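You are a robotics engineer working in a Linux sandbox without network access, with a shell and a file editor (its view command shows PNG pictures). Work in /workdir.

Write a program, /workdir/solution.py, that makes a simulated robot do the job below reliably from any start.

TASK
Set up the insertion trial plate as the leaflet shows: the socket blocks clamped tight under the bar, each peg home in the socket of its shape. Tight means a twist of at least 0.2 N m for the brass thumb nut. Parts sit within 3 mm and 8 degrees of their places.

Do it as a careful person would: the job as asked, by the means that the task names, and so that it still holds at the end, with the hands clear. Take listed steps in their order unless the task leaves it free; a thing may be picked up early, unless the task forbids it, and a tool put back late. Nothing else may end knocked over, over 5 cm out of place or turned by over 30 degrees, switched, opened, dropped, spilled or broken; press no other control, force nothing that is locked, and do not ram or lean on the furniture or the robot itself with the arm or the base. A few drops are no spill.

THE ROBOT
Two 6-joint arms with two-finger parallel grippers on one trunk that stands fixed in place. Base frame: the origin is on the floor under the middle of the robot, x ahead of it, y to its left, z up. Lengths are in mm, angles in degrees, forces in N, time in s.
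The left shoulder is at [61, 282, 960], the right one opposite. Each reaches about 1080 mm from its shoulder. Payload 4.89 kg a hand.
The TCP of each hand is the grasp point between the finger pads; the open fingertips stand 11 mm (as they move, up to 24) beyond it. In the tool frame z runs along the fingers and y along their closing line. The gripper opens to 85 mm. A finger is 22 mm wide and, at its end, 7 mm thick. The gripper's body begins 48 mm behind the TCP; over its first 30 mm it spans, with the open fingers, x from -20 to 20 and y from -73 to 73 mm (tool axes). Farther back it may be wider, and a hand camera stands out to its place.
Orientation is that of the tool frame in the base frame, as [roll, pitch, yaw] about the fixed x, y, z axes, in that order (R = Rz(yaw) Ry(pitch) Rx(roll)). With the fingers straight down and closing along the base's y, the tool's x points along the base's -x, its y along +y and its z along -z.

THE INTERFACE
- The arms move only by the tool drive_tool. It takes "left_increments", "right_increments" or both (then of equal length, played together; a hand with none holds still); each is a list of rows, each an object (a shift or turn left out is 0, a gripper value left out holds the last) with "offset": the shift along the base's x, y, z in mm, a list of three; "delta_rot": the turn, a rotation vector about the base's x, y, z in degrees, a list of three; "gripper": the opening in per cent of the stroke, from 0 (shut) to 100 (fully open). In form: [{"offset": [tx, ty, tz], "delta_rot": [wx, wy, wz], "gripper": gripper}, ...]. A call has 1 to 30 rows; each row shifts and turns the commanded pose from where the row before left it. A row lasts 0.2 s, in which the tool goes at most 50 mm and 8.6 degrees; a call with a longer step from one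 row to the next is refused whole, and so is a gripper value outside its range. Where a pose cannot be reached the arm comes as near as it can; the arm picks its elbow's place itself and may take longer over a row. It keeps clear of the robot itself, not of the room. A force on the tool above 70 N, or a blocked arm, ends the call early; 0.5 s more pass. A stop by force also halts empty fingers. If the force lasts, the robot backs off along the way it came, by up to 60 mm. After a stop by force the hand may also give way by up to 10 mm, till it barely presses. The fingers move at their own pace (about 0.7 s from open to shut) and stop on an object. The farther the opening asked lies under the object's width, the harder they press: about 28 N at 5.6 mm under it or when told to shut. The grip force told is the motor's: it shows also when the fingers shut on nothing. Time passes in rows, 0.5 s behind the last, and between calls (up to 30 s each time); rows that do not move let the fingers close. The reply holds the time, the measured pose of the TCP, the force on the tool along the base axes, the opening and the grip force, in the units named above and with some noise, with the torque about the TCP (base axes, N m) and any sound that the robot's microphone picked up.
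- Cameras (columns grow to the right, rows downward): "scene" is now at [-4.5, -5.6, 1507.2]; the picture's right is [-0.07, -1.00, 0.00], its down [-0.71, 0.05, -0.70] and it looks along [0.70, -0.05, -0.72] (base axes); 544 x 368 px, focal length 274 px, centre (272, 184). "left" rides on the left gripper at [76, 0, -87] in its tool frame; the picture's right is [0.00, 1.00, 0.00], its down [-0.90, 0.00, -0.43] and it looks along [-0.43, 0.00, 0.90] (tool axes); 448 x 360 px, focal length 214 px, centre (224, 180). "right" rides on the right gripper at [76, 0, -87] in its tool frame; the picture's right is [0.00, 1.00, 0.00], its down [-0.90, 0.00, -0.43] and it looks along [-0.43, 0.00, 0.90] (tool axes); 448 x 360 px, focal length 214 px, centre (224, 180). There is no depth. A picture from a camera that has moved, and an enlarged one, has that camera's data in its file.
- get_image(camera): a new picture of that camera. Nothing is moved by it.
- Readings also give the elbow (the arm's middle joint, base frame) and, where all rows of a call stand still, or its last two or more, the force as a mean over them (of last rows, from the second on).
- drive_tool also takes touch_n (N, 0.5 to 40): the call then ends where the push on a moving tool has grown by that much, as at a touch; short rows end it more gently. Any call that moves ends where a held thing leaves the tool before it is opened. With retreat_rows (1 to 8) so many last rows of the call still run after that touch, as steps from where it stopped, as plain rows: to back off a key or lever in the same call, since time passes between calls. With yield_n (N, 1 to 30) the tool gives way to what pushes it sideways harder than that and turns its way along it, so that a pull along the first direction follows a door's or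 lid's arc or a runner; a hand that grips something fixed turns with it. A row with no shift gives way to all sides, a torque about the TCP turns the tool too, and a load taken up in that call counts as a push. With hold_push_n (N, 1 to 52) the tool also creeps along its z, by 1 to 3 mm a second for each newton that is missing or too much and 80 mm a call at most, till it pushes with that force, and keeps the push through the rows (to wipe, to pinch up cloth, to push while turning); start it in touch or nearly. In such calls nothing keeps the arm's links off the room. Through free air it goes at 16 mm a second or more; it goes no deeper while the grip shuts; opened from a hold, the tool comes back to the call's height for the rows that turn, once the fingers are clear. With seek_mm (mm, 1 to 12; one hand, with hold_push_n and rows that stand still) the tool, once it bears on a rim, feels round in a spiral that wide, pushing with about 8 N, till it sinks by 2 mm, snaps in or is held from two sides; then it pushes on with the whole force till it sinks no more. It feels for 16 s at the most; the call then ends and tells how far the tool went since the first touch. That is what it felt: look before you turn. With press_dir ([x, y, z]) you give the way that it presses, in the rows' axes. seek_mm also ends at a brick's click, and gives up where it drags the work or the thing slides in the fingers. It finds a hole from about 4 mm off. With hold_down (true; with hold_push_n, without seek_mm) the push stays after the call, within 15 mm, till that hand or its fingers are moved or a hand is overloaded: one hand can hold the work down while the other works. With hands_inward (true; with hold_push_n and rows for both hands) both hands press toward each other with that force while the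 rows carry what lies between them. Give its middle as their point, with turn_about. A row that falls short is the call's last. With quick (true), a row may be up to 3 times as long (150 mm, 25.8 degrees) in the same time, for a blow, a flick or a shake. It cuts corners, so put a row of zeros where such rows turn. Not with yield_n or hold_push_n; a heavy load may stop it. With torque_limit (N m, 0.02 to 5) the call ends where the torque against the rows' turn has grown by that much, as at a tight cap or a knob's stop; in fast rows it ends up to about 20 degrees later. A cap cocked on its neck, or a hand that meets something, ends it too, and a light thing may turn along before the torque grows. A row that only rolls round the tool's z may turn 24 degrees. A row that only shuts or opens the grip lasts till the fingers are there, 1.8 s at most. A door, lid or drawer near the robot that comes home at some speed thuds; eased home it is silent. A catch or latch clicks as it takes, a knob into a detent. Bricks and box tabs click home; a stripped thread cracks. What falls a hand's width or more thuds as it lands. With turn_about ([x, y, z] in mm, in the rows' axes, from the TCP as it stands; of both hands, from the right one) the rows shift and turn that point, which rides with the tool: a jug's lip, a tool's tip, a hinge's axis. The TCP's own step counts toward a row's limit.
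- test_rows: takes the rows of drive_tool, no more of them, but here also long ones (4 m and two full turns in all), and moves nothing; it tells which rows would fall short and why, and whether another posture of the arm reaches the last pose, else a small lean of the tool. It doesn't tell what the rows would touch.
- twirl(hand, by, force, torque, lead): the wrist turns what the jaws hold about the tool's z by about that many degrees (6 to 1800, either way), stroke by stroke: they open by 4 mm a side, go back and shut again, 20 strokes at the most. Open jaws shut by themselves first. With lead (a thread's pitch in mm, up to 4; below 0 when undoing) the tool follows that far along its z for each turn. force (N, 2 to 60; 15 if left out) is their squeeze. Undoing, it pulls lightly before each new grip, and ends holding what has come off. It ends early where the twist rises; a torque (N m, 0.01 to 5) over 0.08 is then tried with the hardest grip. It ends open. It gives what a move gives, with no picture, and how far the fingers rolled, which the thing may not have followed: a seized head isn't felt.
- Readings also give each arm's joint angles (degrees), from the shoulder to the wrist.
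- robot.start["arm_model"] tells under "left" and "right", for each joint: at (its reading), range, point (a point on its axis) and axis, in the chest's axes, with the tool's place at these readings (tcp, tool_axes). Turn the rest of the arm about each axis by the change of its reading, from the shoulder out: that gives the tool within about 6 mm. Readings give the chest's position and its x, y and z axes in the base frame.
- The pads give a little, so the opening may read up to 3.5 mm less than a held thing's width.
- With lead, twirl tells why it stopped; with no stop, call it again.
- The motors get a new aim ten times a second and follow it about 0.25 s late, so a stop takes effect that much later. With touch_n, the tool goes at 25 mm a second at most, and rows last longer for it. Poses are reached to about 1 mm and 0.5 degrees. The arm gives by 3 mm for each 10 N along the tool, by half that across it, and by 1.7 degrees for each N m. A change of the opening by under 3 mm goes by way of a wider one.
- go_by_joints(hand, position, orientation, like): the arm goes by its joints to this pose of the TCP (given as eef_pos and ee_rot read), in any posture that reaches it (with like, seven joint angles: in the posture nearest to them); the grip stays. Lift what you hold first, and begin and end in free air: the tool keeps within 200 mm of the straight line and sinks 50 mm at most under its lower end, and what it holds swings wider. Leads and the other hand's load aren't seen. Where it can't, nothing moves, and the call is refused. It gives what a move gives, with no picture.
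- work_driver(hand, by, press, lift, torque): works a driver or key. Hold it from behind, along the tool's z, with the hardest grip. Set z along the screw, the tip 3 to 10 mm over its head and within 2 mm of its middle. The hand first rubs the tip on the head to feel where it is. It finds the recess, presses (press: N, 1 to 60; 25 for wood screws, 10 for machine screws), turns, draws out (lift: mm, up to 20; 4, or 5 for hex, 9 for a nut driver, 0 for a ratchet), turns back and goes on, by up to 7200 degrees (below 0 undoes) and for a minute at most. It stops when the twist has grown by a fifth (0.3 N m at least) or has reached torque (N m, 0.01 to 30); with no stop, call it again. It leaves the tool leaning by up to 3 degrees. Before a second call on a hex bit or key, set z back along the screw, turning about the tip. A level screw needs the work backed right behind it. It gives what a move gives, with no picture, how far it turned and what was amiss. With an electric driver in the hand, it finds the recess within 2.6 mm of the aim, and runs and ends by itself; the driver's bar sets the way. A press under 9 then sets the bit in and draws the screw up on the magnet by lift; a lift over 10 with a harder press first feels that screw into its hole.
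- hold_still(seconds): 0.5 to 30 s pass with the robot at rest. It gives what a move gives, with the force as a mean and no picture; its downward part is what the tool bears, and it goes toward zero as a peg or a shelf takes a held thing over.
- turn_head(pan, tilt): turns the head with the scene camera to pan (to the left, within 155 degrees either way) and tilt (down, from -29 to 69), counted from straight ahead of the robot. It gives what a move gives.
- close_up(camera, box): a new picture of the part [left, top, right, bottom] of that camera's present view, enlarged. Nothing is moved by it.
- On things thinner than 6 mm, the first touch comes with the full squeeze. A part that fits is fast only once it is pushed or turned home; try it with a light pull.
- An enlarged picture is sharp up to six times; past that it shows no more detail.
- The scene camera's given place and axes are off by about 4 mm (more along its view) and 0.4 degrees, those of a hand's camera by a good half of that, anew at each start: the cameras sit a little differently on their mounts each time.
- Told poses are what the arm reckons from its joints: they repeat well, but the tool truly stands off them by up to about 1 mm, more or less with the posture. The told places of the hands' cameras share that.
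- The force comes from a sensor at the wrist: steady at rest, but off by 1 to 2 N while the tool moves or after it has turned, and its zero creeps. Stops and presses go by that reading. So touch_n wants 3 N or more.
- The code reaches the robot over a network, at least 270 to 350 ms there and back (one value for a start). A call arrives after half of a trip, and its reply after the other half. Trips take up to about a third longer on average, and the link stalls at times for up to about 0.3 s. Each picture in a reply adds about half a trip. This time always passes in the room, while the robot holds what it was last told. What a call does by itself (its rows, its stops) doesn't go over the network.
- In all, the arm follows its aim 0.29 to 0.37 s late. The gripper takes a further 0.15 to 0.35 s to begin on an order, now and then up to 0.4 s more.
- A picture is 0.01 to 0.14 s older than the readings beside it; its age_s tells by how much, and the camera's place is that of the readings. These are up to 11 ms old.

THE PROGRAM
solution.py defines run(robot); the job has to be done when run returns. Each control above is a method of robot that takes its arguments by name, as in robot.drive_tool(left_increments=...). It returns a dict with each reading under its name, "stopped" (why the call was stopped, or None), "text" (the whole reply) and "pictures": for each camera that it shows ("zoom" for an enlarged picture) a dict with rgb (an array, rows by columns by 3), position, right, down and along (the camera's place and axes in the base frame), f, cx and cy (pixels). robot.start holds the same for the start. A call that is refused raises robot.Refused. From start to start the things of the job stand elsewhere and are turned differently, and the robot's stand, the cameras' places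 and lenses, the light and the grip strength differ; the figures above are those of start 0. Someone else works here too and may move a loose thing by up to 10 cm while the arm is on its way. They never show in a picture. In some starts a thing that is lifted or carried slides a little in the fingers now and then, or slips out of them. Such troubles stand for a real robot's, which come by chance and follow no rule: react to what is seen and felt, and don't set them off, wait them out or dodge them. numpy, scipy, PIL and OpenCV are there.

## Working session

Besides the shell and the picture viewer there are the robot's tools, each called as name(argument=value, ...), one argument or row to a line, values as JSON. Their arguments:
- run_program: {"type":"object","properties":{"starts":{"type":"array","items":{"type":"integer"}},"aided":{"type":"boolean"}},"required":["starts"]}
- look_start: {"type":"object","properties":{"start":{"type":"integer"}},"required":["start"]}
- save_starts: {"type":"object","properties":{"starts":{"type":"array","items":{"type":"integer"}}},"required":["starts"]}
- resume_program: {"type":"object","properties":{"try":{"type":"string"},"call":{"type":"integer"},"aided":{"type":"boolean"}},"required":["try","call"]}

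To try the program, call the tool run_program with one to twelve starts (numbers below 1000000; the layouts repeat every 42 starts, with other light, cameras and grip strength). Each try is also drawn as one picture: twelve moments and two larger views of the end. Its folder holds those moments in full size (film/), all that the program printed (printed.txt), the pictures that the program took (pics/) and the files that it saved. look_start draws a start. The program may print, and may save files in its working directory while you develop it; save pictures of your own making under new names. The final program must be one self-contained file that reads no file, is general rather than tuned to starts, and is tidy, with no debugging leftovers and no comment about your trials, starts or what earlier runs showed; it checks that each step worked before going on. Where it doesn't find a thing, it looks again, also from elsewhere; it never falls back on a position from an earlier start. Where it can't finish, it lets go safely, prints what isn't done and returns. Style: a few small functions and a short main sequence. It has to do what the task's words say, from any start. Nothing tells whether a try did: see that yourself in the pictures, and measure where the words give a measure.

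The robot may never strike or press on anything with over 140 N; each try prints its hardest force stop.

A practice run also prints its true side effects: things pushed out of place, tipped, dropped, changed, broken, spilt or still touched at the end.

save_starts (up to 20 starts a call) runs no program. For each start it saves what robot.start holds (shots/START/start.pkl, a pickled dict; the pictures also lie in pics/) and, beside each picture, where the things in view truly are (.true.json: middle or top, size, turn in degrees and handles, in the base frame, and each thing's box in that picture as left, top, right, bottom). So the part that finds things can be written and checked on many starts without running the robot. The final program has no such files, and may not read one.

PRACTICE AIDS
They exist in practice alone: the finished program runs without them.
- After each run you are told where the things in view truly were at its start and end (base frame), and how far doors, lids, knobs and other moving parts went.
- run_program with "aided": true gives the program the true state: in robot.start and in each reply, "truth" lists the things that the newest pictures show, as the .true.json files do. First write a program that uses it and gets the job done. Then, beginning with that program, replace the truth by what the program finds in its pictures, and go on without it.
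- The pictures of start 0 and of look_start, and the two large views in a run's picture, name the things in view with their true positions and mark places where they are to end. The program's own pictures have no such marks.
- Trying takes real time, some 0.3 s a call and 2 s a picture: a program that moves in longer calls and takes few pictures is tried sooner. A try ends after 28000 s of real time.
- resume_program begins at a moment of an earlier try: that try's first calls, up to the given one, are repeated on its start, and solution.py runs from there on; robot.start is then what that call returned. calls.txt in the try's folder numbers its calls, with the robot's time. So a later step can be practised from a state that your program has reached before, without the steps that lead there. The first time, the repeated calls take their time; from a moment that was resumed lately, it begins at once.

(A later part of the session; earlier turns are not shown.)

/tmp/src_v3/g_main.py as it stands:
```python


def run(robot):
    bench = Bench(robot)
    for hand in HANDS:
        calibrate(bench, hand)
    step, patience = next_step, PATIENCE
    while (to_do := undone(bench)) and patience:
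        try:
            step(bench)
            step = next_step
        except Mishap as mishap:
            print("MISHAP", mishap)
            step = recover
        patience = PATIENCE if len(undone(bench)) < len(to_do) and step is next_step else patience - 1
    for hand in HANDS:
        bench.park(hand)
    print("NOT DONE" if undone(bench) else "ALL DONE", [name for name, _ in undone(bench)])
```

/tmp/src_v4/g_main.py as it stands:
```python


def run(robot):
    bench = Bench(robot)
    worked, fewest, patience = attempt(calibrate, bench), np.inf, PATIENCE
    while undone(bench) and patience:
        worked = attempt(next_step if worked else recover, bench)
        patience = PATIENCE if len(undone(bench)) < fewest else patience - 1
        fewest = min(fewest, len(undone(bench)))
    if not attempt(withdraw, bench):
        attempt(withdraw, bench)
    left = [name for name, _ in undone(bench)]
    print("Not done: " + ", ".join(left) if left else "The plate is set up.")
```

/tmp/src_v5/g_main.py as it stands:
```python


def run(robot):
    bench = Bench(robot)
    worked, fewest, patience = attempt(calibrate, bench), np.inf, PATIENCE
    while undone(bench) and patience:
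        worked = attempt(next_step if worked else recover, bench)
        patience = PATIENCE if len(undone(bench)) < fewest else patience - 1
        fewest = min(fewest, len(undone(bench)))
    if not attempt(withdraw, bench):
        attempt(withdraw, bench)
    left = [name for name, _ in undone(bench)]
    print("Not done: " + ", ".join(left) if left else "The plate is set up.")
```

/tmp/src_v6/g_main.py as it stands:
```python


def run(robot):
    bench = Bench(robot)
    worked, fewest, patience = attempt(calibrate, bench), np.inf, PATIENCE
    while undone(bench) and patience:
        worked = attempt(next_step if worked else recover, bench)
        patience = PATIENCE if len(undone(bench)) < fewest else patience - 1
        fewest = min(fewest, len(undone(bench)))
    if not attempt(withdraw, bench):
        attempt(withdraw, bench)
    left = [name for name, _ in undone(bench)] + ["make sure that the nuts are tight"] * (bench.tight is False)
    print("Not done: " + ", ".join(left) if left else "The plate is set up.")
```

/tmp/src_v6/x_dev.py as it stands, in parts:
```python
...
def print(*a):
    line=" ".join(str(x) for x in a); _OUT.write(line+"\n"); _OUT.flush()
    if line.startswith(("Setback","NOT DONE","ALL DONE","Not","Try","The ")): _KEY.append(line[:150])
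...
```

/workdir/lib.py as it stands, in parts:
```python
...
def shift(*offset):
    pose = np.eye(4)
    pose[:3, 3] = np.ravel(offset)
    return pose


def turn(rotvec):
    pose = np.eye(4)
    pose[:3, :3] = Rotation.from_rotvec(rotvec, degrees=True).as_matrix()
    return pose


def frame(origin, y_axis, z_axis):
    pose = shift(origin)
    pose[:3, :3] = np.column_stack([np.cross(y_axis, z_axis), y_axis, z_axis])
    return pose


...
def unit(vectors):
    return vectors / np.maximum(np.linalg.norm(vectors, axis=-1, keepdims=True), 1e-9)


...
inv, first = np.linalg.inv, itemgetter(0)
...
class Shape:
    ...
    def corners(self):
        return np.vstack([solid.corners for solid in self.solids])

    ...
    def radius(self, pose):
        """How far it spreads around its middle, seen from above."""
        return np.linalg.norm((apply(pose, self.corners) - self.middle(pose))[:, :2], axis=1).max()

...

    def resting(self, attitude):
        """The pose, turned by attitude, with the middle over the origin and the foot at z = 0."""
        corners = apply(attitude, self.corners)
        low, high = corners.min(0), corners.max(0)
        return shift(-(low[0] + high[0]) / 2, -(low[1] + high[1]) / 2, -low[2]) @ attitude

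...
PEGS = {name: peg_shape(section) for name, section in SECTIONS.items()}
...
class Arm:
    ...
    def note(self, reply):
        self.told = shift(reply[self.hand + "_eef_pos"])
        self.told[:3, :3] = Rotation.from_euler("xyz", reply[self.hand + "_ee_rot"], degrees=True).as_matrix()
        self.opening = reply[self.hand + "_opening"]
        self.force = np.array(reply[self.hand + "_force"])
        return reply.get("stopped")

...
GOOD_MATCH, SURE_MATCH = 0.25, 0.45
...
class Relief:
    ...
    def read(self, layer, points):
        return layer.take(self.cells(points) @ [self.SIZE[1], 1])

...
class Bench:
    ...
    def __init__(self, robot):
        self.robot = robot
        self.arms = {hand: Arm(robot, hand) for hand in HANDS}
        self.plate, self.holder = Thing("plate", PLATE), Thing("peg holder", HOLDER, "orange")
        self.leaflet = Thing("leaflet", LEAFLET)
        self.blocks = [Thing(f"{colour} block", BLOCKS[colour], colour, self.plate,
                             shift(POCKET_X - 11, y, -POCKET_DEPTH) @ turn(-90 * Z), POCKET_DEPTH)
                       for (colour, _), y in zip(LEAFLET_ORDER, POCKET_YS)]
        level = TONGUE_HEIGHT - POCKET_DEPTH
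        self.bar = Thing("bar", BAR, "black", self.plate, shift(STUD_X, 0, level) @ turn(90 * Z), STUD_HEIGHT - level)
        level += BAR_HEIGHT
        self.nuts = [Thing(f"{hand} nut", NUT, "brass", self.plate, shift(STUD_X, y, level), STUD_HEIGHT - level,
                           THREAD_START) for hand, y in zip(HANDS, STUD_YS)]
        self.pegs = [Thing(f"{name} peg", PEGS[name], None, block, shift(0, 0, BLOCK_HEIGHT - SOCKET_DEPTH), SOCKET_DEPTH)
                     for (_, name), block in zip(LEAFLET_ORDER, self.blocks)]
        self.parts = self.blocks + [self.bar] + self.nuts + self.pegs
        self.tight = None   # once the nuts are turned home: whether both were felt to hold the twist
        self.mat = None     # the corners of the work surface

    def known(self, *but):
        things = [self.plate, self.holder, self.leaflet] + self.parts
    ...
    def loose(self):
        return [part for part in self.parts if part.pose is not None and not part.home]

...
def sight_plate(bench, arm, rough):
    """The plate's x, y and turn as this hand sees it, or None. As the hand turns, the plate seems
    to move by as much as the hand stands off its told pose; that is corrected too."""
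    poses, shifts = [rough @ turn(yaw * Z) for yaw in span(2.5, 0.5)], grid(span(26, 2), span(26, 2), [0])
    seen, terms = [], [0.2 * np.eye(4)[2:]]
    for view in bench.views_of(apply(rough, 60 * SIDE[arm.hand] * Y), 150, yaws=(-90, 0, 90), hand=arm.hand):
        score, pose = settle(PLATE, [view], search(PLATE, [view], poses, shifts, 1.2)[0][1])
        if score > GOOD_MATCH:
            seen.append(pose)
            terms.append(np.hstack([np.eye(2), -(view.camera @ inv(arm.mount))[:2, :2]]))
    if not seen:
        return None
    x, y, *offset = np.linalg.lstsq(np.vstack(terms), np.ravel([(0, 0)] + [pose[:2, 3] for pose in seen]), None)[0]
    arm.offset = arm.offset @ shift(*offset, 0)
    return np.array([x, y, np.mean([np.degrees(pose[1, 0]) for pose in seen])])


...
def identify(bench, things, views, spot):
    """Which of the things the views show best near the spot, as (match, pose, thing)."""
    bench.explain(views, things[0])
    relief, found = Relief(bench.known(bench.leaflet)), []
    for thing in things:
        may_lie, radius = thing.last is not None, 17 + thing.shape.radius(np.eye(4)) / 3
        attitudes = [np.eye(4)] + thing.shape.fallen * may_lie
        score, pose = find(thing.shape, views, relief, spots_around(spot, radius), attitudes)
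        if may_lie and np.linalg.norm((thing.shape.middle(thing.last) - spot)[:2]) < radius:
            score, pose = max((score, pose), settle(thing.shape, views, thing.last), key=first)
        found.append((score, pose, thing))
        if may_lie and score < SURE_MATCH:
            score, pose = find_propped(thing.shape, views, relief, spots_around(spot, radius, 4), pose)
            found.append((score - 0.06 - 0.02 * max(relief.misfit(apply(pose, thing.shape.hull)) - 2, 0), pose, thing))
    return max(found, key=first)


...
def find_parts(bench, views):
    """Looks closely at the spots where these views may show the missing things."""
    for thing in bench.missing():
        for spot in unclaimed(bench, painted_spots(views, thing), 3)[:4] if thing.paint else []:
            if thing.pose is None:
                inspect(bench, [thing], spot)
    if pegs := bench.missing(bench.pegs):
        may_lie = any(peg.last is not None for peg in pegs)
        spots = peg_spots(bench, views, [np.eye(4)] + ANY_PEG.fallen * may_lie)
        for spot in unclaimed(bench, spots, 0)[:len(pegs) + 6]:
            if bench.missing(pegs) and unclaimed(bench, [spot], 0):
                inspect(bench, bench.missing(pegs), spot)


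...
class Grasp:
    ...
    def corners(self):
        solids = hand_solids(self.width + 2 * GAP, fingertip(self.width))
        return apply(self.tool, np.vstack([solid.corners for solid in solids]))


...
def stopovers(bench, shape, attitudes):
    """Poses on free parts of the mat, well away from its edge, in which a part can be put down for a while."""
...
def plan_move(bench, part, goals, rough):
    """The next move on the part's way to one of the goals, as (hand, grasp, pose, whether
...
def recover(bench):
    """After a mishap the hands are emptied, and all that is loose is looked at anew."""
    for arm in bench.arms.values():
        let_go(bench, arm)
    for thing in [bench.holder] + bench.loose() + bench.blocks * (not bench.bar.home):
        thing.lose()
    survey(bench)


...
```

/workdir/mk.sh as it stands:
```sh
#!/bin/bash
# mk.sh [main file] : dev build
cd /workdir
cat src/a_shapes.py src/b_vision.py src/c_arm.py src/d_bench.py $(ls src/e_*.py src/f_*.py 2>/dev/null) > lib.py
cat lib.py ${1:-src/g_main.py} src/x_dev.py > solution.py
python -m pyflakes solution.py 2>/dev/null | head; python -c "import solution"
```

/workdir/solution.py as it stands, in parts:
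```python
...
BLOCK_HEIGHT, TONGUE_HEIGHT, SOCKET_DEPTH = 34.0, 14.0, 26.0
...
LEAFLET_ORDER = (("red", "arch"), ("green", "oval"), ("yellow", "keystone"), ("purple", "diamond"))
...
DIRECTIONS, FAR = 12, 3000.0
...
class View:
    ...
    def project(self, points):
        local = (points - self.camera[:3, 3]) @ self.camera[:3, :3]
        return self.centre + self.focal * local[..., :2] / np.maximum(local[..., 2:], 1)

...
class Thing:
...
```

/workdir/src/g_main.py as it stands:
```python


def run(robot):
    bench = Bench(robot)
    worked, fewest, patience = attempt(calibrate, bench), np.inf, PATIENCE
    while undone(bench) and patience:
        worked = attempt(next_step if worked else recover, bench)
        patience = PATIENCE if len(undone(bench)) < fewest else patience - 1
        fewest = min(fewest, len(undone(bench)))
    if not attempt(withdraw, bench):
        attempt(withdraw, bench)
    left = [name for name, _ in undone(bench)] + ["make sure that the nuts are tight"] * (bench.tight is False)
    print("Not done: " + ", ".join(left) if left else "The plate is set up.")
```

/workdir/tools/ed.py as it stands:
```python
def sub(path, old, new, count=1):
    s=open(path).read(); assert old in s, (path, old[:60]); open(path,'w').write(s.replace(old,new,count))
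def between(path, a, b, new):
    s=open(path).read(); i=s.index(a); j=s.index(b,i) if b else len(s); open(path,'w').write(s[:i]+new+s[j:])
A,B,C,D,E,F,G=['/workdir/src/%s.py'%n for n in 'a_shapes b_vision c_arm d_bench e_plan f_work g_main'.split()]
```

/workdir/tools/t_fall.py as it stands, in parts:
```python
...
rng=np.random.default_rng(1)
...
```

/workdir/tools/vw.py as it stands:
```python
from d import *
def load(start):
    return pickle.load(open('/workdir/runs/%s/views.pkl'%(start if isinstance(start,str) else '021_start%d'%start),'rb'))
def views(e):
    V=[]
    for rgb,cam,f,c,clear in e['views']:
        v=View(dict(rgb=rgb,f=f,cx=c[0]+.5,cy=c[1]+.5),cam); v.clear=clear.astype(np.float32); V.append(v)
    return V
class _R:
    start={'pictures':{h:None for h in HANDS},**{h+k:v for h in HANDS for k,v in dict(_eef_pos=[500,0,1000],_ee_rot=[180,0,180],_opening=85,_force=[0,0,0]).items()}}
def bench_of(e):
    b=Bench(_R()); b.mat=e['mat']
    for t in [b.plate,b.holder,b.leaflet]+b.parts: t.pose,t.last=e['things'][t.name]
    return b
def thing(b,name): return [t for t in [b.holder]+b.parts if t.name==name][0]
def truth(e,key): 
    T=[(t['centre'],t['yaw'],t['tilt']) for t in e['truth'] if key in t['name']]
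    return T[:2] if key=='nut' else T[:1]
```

View /tmp/s.png

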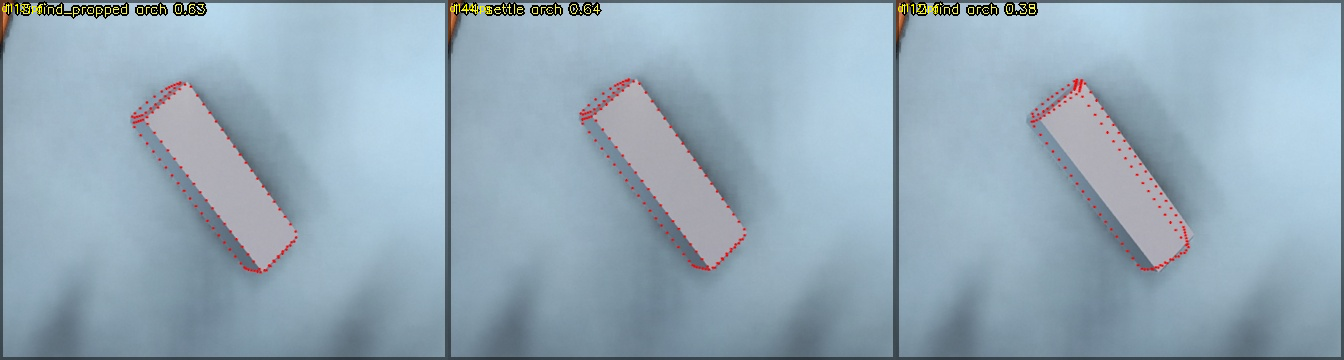

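```bash
cd /workdir && cat tools/t_fall.py; cat > tools/t_rest.py <<'E'
import sys; sys.path[:0]=['/workdir','/workdir/tools']
from vw import *
from scipy.spatial import ConvexHull
def rests(shape):
    """statically stable hull faces"""
    C=shape.corners; H=ConvexHull(C); vol=[(ConvexHull(s.corners).volume,s.corners.mean(0)) for s in shape.solids]
    com=sum(v*c for v,c in vol)/sum(v for v,_ in vol); out=[]
    for n in np.unique(H.equations.round(3),axis=0):
        n3=unit(n[:3]); d=C@n3; F=C[d>d.max()-0.05]; a=unit(np.cross(n3,[.3,.5,.81])); b=np.cross(n3,a)
        P=np.column_stack([F@a,F@b]).astype(np.float32)
        if cv2.pointPolygonTest(cv2.convexHull(P),(float(com@a),float(com@b)),True)>(-1.5 if shape is PEGS['arch'] else 0.3):
            if all((o@t)[2,:3]@-n3<0.995 for o in out for t in shape.twins): out.append(inv(frame([0,0,0],a,-n3)))
    return out
if __name__=="__main__":
    R=load('029_start132'); e=R[-1]; rng=np.random.default_rng(int(sys.argv[2]) if len(sys.argv)>2 else 0)
    for name in sys.argv[1].split(','):
        b=bench_of(e); part=[t for t in b.parts if name in t.name][0]
        for t in b.loose(): t.pose=None
        for att in rests(part.shape):
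            res=[]
            for at in ([876,-293],[700,-90],[660,330],[960,-420]):
                part.pose=shift(*at,740)@turn(rng.uniform(0,360)*Z)@part.shape.resting(att)@part.shape.twins[rng.integers(len(part.shape.twins))]
                if hasattr(part.shape,'usual_twin'): part.pose=part.shape.usual_twin(part.pose)
                t=time.time(); m=plan_move(b,part,stopovers(b,part.shape,[np.eye(4)]),True)
                res.append("NONE" if m is None else "%s w%d"%("end" if m[3] else "via",m[1].width))
            print(name,att[2,:3],res,flush=True)
E
cat > /tmp/e.py <<'E'
import sys; sys.path.insert(0,'/workdir/tools')
from ed import *
sub(A,"    def resting(self, attitude):",'''    def usual_twin(self, pose):
        """The twin that lies most nearly upright, or in one of the fallen attitudes."""
        ups = np.array([Z] + [attitude[2, :3] for attitude in self.fallen])
        return max((pose @ twin for twin in self.twins), key=lambda twin: (ups @ twin[2, :3]).max())

    def resting(self, attitude):''')
sub(D,'''        if score > GOOD_MATCH:
            thing.pose = pose
''','''        if score > GOOD_MATCH:
            thing.pose = thing.shape.usual_twin(pose)
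''')
E
python /tmp/e.py; ./mk.sh; (OMP_NUM_THREADS=1 timeout 550 python -u tools/t_rest.py arch,oval,keystone,diamond > /tmp/o1 &  OMP_NUM_THREADS=1 timeout 550 python -u tools/t_rest.py red,bar,"left nut" > /tmp/o2; wait); cat /tmp/o1 /tmp/o2
```

```text
from d import *
class R: pass
r=R(); r.start=pickle.load(open('/workdir/shots/0/start.pkl','rb'))
rng=np.random.default_rng(1)
for k in [int(a) for a in sys.argv[2:]]:
    b=Bench(r); p=b.parts[k]
    t0=time.time(); n=len(grasps_of(p.shape,True)); print(p.name,n,'grasps %.0fs'%(time.time()-t0))
    for ai,att in enumerate(p.shape.fallen):
        out=[];t0=time.time()
        for i in range(int(sys.argv[1])):
            b.plate.pose=shift(rng.choice([840,890]),rng.choice([-150,-50,50]),752); b.leaflet.pose=shift(1050,0,740)@turn(25*Y); b.mat=rectangle(-227,250,-600,600)+b.plate.pose[:2,3]
            while True:
                p.pose=shift(rng.uniform(670,980),rng.uniform(-500,450),740)@turn(rng.uniform(0,360)*Z)@p.shape.resting(att)
                if min(t.distance(apply(p.pose,p.shape.edges[:,:3])).min() for t in (b.plate,b.leaflet))>8: break
            txt='';at=p.middle[:2].round()
            for j in range(5):
                m=plan_move(b,p,stopovers(b,p.shape,[np.eye(4)]),True)
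                if m is None: txt+='NONE%s'%at;break
                txt+='%s%.0f/%.0f(%.1f)'%(m[0][0],np.linalg.norm(lean_of(p.pose@m[1].tool)),np.linalg.norm(lean_of(m[2]@m[1].tool)),m[1].cost);p.pose=m[2]
                if m[3]: break
            out.append(txt)
        print(' ',p.name,ai,' '.join(out),'%.0fs'%((time.time()-t0)/len(out)))
arch [ 0.98 -0.19  0.  ] ['via w60', 'via w60', 'via w60', 'via w60']
arch [ 0.83 -0.56  0.  ] ['via w60', 'via w60', 'via w60', 'via w60']
arch [ 0.56 -0.83 -0.  ] ['via w60', 'via w60', 'via w60', 'via w60']
arch [ 0.19 -0.98 -0.  ] ['end w17', 'end w17', 'end w17', 'end w17']
arch [0. 1. 0.] ['end w17', 'end w17', 'end w17', 'end w17']
arch [0. 0. 1.] ['end w17', 'end w17', 'end w17', 'end w17']
oval [0. 1. 0.] ['end w24', 'end w24', 'end w24', 'end w24']
oval [0. 0. 1.] ['end w12', 'end w12', 'end w12', 'end w12']
keystone [ 0.95  0.3  -0.  ] ['via w60', 'end w20', 'end w20', 'via w60']
keystone [0. 1. 0.] ['end w22', 'end w22', 'end w22', 'end w22']
keystone [0. 0. 1.] ['end w16', 'end w16', 'end w16', 'end w16']
keystone [-0. -1. -0.] ['end w22', 'end w22', 'end w22', 'via w22']
diamond [ 0.58  0.81 -0.  ] ['via w22', 'end w22', 'end w22', 'end w22']
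diamond [0. 0. 1.] ['end w16', 'end w16', 'end w16', 'end w16']
red [1. 0. 0.] ['end w40', 'end w40', 'end w40', 'end w40']
red [0. 1. 0.] ['end w40', 'end w40', 'end w40', 'via w40']
red [0. 0. 1.] ['end w40', 'end w40', 'end w40', 'end w40']
red [-0. -0. -1.] ['via w40', 'via w40', 'via w40', 'via w40']
red [-0.   -0.67 -0.74] ['via w40', 'via w40', 'via w40', 'via w40']
red [-1. -0. -0.] ['end w40', 'end w40', 'end w40', 'via w62']
bar [1. 0. 0.] ['NONE', 'end w14', 'end w14', 'NONE']
bar [0. 1. 0.] ['via w44', 'end w44', 'end w44', 'via w40']
bar [0. 0. 1.] ['end w14', 'end w14', 'end w14', 'end w14']
bar [-0. -0. -1.] ['NONE', 'NONE', 'NONE', 'NONE']
left nut [ 0.97  0.26 -0.  ] ['via w15', 'via w15', 'via w15', 'via w15']
left nut [0.61 0.25 0.75] ['end w25', 'end w25', 'end w25', 'end w25']
left nut [ 0.61 -0.25  0.75] ['end w25', 'end w25', 'end w25', 'end w25']
left nut [0.51 0.51 0.69] ['end w25', 'end w25', 'end w25', 'end w25']
left nut [0. 0. 1.] ['end w25', 'end w25', 'end w25', 'end w25']
left nut [-0. -0. -1.] ['via w25', 'via w25', 'via w25', 'via w25']
```

```bash
cd /workdir && cat > tools/seat.py <<'E'
import re,sys,glob,numpy as np
num=lambda s:[float(x) for x in re.findall(r'-?\d+\.?\d*(?:e-?\d+)?',s)]
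rows=[]
for d in sorted(sum([glob.glob('runs/%s_start*'%r) for r in sys.argv[1:]],[])):
    L=open(d+'/dev.txt').read().split('\n')
    for i,l in enumerate(L):
        if l.startswith('FIT_IN'):
            name=l[7:]; seg=[]
            for m in L[i+1:i+30]:
                seg.append(m)
                if m.startswith(('FITTED','Setback')): break
            if not any('hold_push' in m for m in seg): continue
            seek=[m for m in seg if 'went since' in m]; went=num(seek[0].split('first touch:')[1].split(']')[0]) if seek else None
            rows.append((d[5:],name,went,seg[-1][:45]))
for kind in ('block','bar','nut','peg'):
    R=[r for r in rows if kind in r[1]]
    print(kind,len(R),'seeks',sum(r[2] is not None for r in R))
    for r in R:
        if r[2] is not None: print('   ',*r)
E
python tools/seat.py 029; grep -c "torque_limit" runs/029_*/dev.txt | tr '\n' ' ' | sed 's/runs.029_start//g; s/.dev.txt//g'; n=$(grep -n "purple block isn" runs/029_start168/dev.txt | cut -d: -f1); sed -n $((n-6)),${n}p runs/029_start168/dev.txt | cut -c1-170
```

```text
block 48 seeks 10
    029_start132 red block [0.5, 0.7, -2.0] FITTED red block [-0.34  0.34  0.01]
    029_start168 green block [-0.6, 0.5, -1.2] FITTED green block [-0.77  0.37  0.  ]
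    029_start168 purple block [-0.1, 0.3, -3.9] FITTED purple block [-0.29  0.24  0.  ]
    029_start170 purple block [-0.3, 0.7, -4.0] FITTED purple block [-0.14  0.64  0.02]
    029_start172 red block [-2.0, 0.3, -2.7] FITTED red block [-0.5   0.2   0.01]
    029_start181 red block [-0.8, 0.3, -0.6] FITTED red block [-0.18  0.18 -0.01]
    029_start184 purple block [-0.9, 1.0, -3.9] FITTED purple block [-0.42  0.83 -0.01]
    029_start186 red block [1.2, 0.6, -1.4] FITTED red block [ 0.01  0.1  -0.01]
    029_start186 green block [1.7, -0.6, -1.0] FITTED green block [ 0.43  0.42 -0.  ]
    029_start47 red block [0.8, -0.2, -1.7] FITTED red block [ 0.07 -0.18  0.01]
bar 12 seeks 2
    029_start132 bar [-0.2, 2.0, -0.6] FITTED bar [-0.54  0.77 -0.03]
    029_start173 bar [-0.2, 2.8, -27.3] FITTED bar [-0.03 -1.21 -0.04]
nut 24 seeks 0
peg 44 seeks 0
126:2 132:2 138:5 168:2 170:2 172:2 173:2 177:2 181:2 184:2 186:2 47:2   #159 t463 drive_tool {} [932.3 270.  845.7] F [-2.2  1.  -1.7] o 85.2
   [49] find purple 0.69 [935.07 264.84 740.06] [   0.03    0.23 -153.2 ] 
   [50] settle purple 0.69 [935.09 264.78 739.98] [   0.03    0.23 -153.21] d [-0.24  0.08  0.  ] [0.09 0.04 0.04]
  #161 t466 drive_tool {} [932.2 270.1 845.8] F [-2.3  0.9 -1.9] o 50.4
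  #162 t470 drive_tool {'touch_n': 7} [932.2 270.1 805.2] F [ 0.4 -0.1  0.2] o 50.4
   [51] settle purple 0.00 [935.59 264.61 739.98] [   0.03    0.23 -152.47] d [ 0.51 -0.17  0.  ] [-0.   -0.    0.73]
Setback: the purple block isn't where it should be
```

```bash
cd /workdir && cat > /tmp/e.py <<'E'
import sys; sys.path.insert(0,'/workdir/tools')
from ed import *
sub(D,"        self.mat = None     # the corners of the work surface\n","        self.mat = None     # the corners of the work surface\n        self.upset = False  # after a setback, parts are also looked for lying on their sides\n")
sub(D,'''        may_lie, radius = thing.last is not None, 17 + thing.shape.radius(np.eye(4)) / 3
        attitudes = [np.eye(4)] + thing.shape.fallen * may_lie
''','''        radius, attitudes = 17 + thing.shape.radius(np.eye(4)) / 3, [np.eye(4)] + thing.shape.fallen * bench.upset
''')
sub(D,"        if may_lie and np.linalg.norm(","        if thing.last is not None and np.linalg.norm(")
sub(D,"        if may_lie and score < SURE_MATCH:","        if bench.upset and score < SURE_MATCH:")
sub(D,"        may_lie = any(peg.last is not None for peg in pegs)\n","")
sub(D,"ANY_PEG.fallen * may_lie","ANY_PEG.fallen * bench.upset")
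sub(F,"    for thing in [bench.holder] + bench.loose() + bench.blocks","    bench.upset = True\n    for thing in [bench.holder] + bench.loose() + bench.blocks")
sub(C,'        self.force = np.array(reply[self.hand + "_force"])\n','')
E
python /tmp/e.py; cat > mkfinal.sh <<'E'
#!/bin/bash
cd /workdir; ./mk.sh; cat lib.py src/g_main.py > solution.py; python -m pyflakes solution.py; python -c "import solution"
E
chmod +x mkfinal.sh; ./mkfinal.sh; wc solution.py; awk 'length>120{print FNR": "length}' solution.py | tr '\n' ' '; python - <<'E'
import ast,collections,re
s=open('/workdir/solution.py').read(); T=ast.parse(s); c=collections.Counter(re.findall(r'[A-Za-z_]\w*',s))
names=set()
for n in ast.walk(T):
    if isinstance(n,(ast.FunctionDef,ast.ClassDef)): names.add(n.name)
    if isinstance(n,ast.Name) and isinstance(n.ctx,ast.Store): names.add(n.id)
    if isinstance(n,ast.Attribute) and isinstance(n.ctx,ast.Store): names.add(n.attr)
print([n for n in names if c[n]<2])
E
grep -n "\.force\|may_lie" solution.py; grep -n -i "start\b" solution.py | grep -i "#\|\"\"\"" 
```

```text
 1640  9759 77821 solution.py
408: 122 925: 122 ['run']
140:        """The shares of the way from each start to its end at which that line enters and leaves it."""
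214:THREAD_PITCH, THREAD_START = 1.0, 5.9   # a nut meets the thread this far above the bar
python3.13: No module named pyflakes
```

```bash
cd /workdir && wc -l solution.py && awk 'length>120{print FILENAME": "FNR": "length}' solution.py && sed -n 405,410p solution.py && sed -n 922,927p solution.py && ls
```

```text
1640 solution.py
solution.py: 408: 122
solution.py: 925: 122
        """Rubs out the edges of a thing that is known, so that they aren't taken for another's."""
        points, normals = visible_edges(shape, pose, self)
        halves = normals[:, ::-1] * [3, -3] * self.scale(points)[:, None]
        lines = np.clip(self.project(points)[:, None] + halves[:, None] * [[-1], [1]], -FAR, FAR).round().astype(np.int32)
        self.maps = {0: self.edge_map(0)}
        for index, layer in enumerate(self.maps[0]):
        level += BAR_HEIGHT
        self.nuts = [Thing(f"{hand} nut", NUT, "brass", self.plate, shift(STUD_X, y, level), STUD_HEIGHT - level,
                           THREAD_START) for hand, y in zip(HANDS, STUD_YS)]
        self.pegs = [Thing(f"{name} peg", PEGS[name], None, block, shift(0, 0, BLOCK_HEIGHT - SOCKET_DEPTH), SOCKET_DEPTH)
                     for (_, name), block in zip(LEAFLET_ORDER, self.blocks)]
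        self.parts = self.blocks + [self.bar] + self.nuts + self.pegs
lib.py
mk.sh
mkfinal.sh
pics
runs
shots
solution.py
src
start0
tools
```

```bash
cd /workdir && python - <<'E'
import re,glob
for f in glob.glob('src/[a-g]_*.py'):
    s=open(f).read(); t=s
    t=t.replace("""        lines = np.clip(self.project(points)[:, None] + halves[:, None] * [[-1], [1]], -FAR, FAR).round().astype(np.int32)
""","""        lines = self.project(points)[:, None] + halves[:, None] * [[-1], [1]]
        lines = np.clip(lines, -FAR, FAR).round().astype(np.int32)
""")
    t=t.replace("""        self.pegs = [Thing(f"{name} peg", PEGS[name], None, block, shift(0, 0, BLOCK_HEIGHT - SOCKET_DEPTH), SOCKET_DEPTH)
                     for (_, name), block in zip(LEAFLET_ORDER, self.blocks)]
""","""        in_socket = shift(0, 0, BLOCK_HEIGHT - SOCKET_DEPTH)
        self.pegs = [Thing(f"{name} peg", PEGS[name], None, block, in_socket, SOCKET_DEPTH)
                     for (_, name), block in zip(LEAFLET_ORDER, self.blocks)]
""")
    if t!=s: open(f,'w').write(t); print(f)
E
./mkfinal.sh; awk 'length>120{print FILENAME": "FNR": "length}' solution.py; python - <<'E'
# poor man's undefined-name check
import ast,builtins,symtable
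src=open('/workdir/solution.py').read()
top=symtable.symtable(src,'s','exec')
g={s.get_name() for s in top.get_symbols() if s.is_assigned() or s.is_imported() or s.is_namespace()}
def walk(t):
    for s in t.get_symbols():
        if s.is_global() and s.is_referenced() and s.get_name() not in g and not hasattr(builtins,s.get_name()): print('undefined',s.get_name(),t.get_name())
    for c in t.get_children(): walk(c)
walk(top); print('checked')
E
```

```text
src/b_vision.py
src/d_bench.py
checked
python3.13: No module named pyflakes
```

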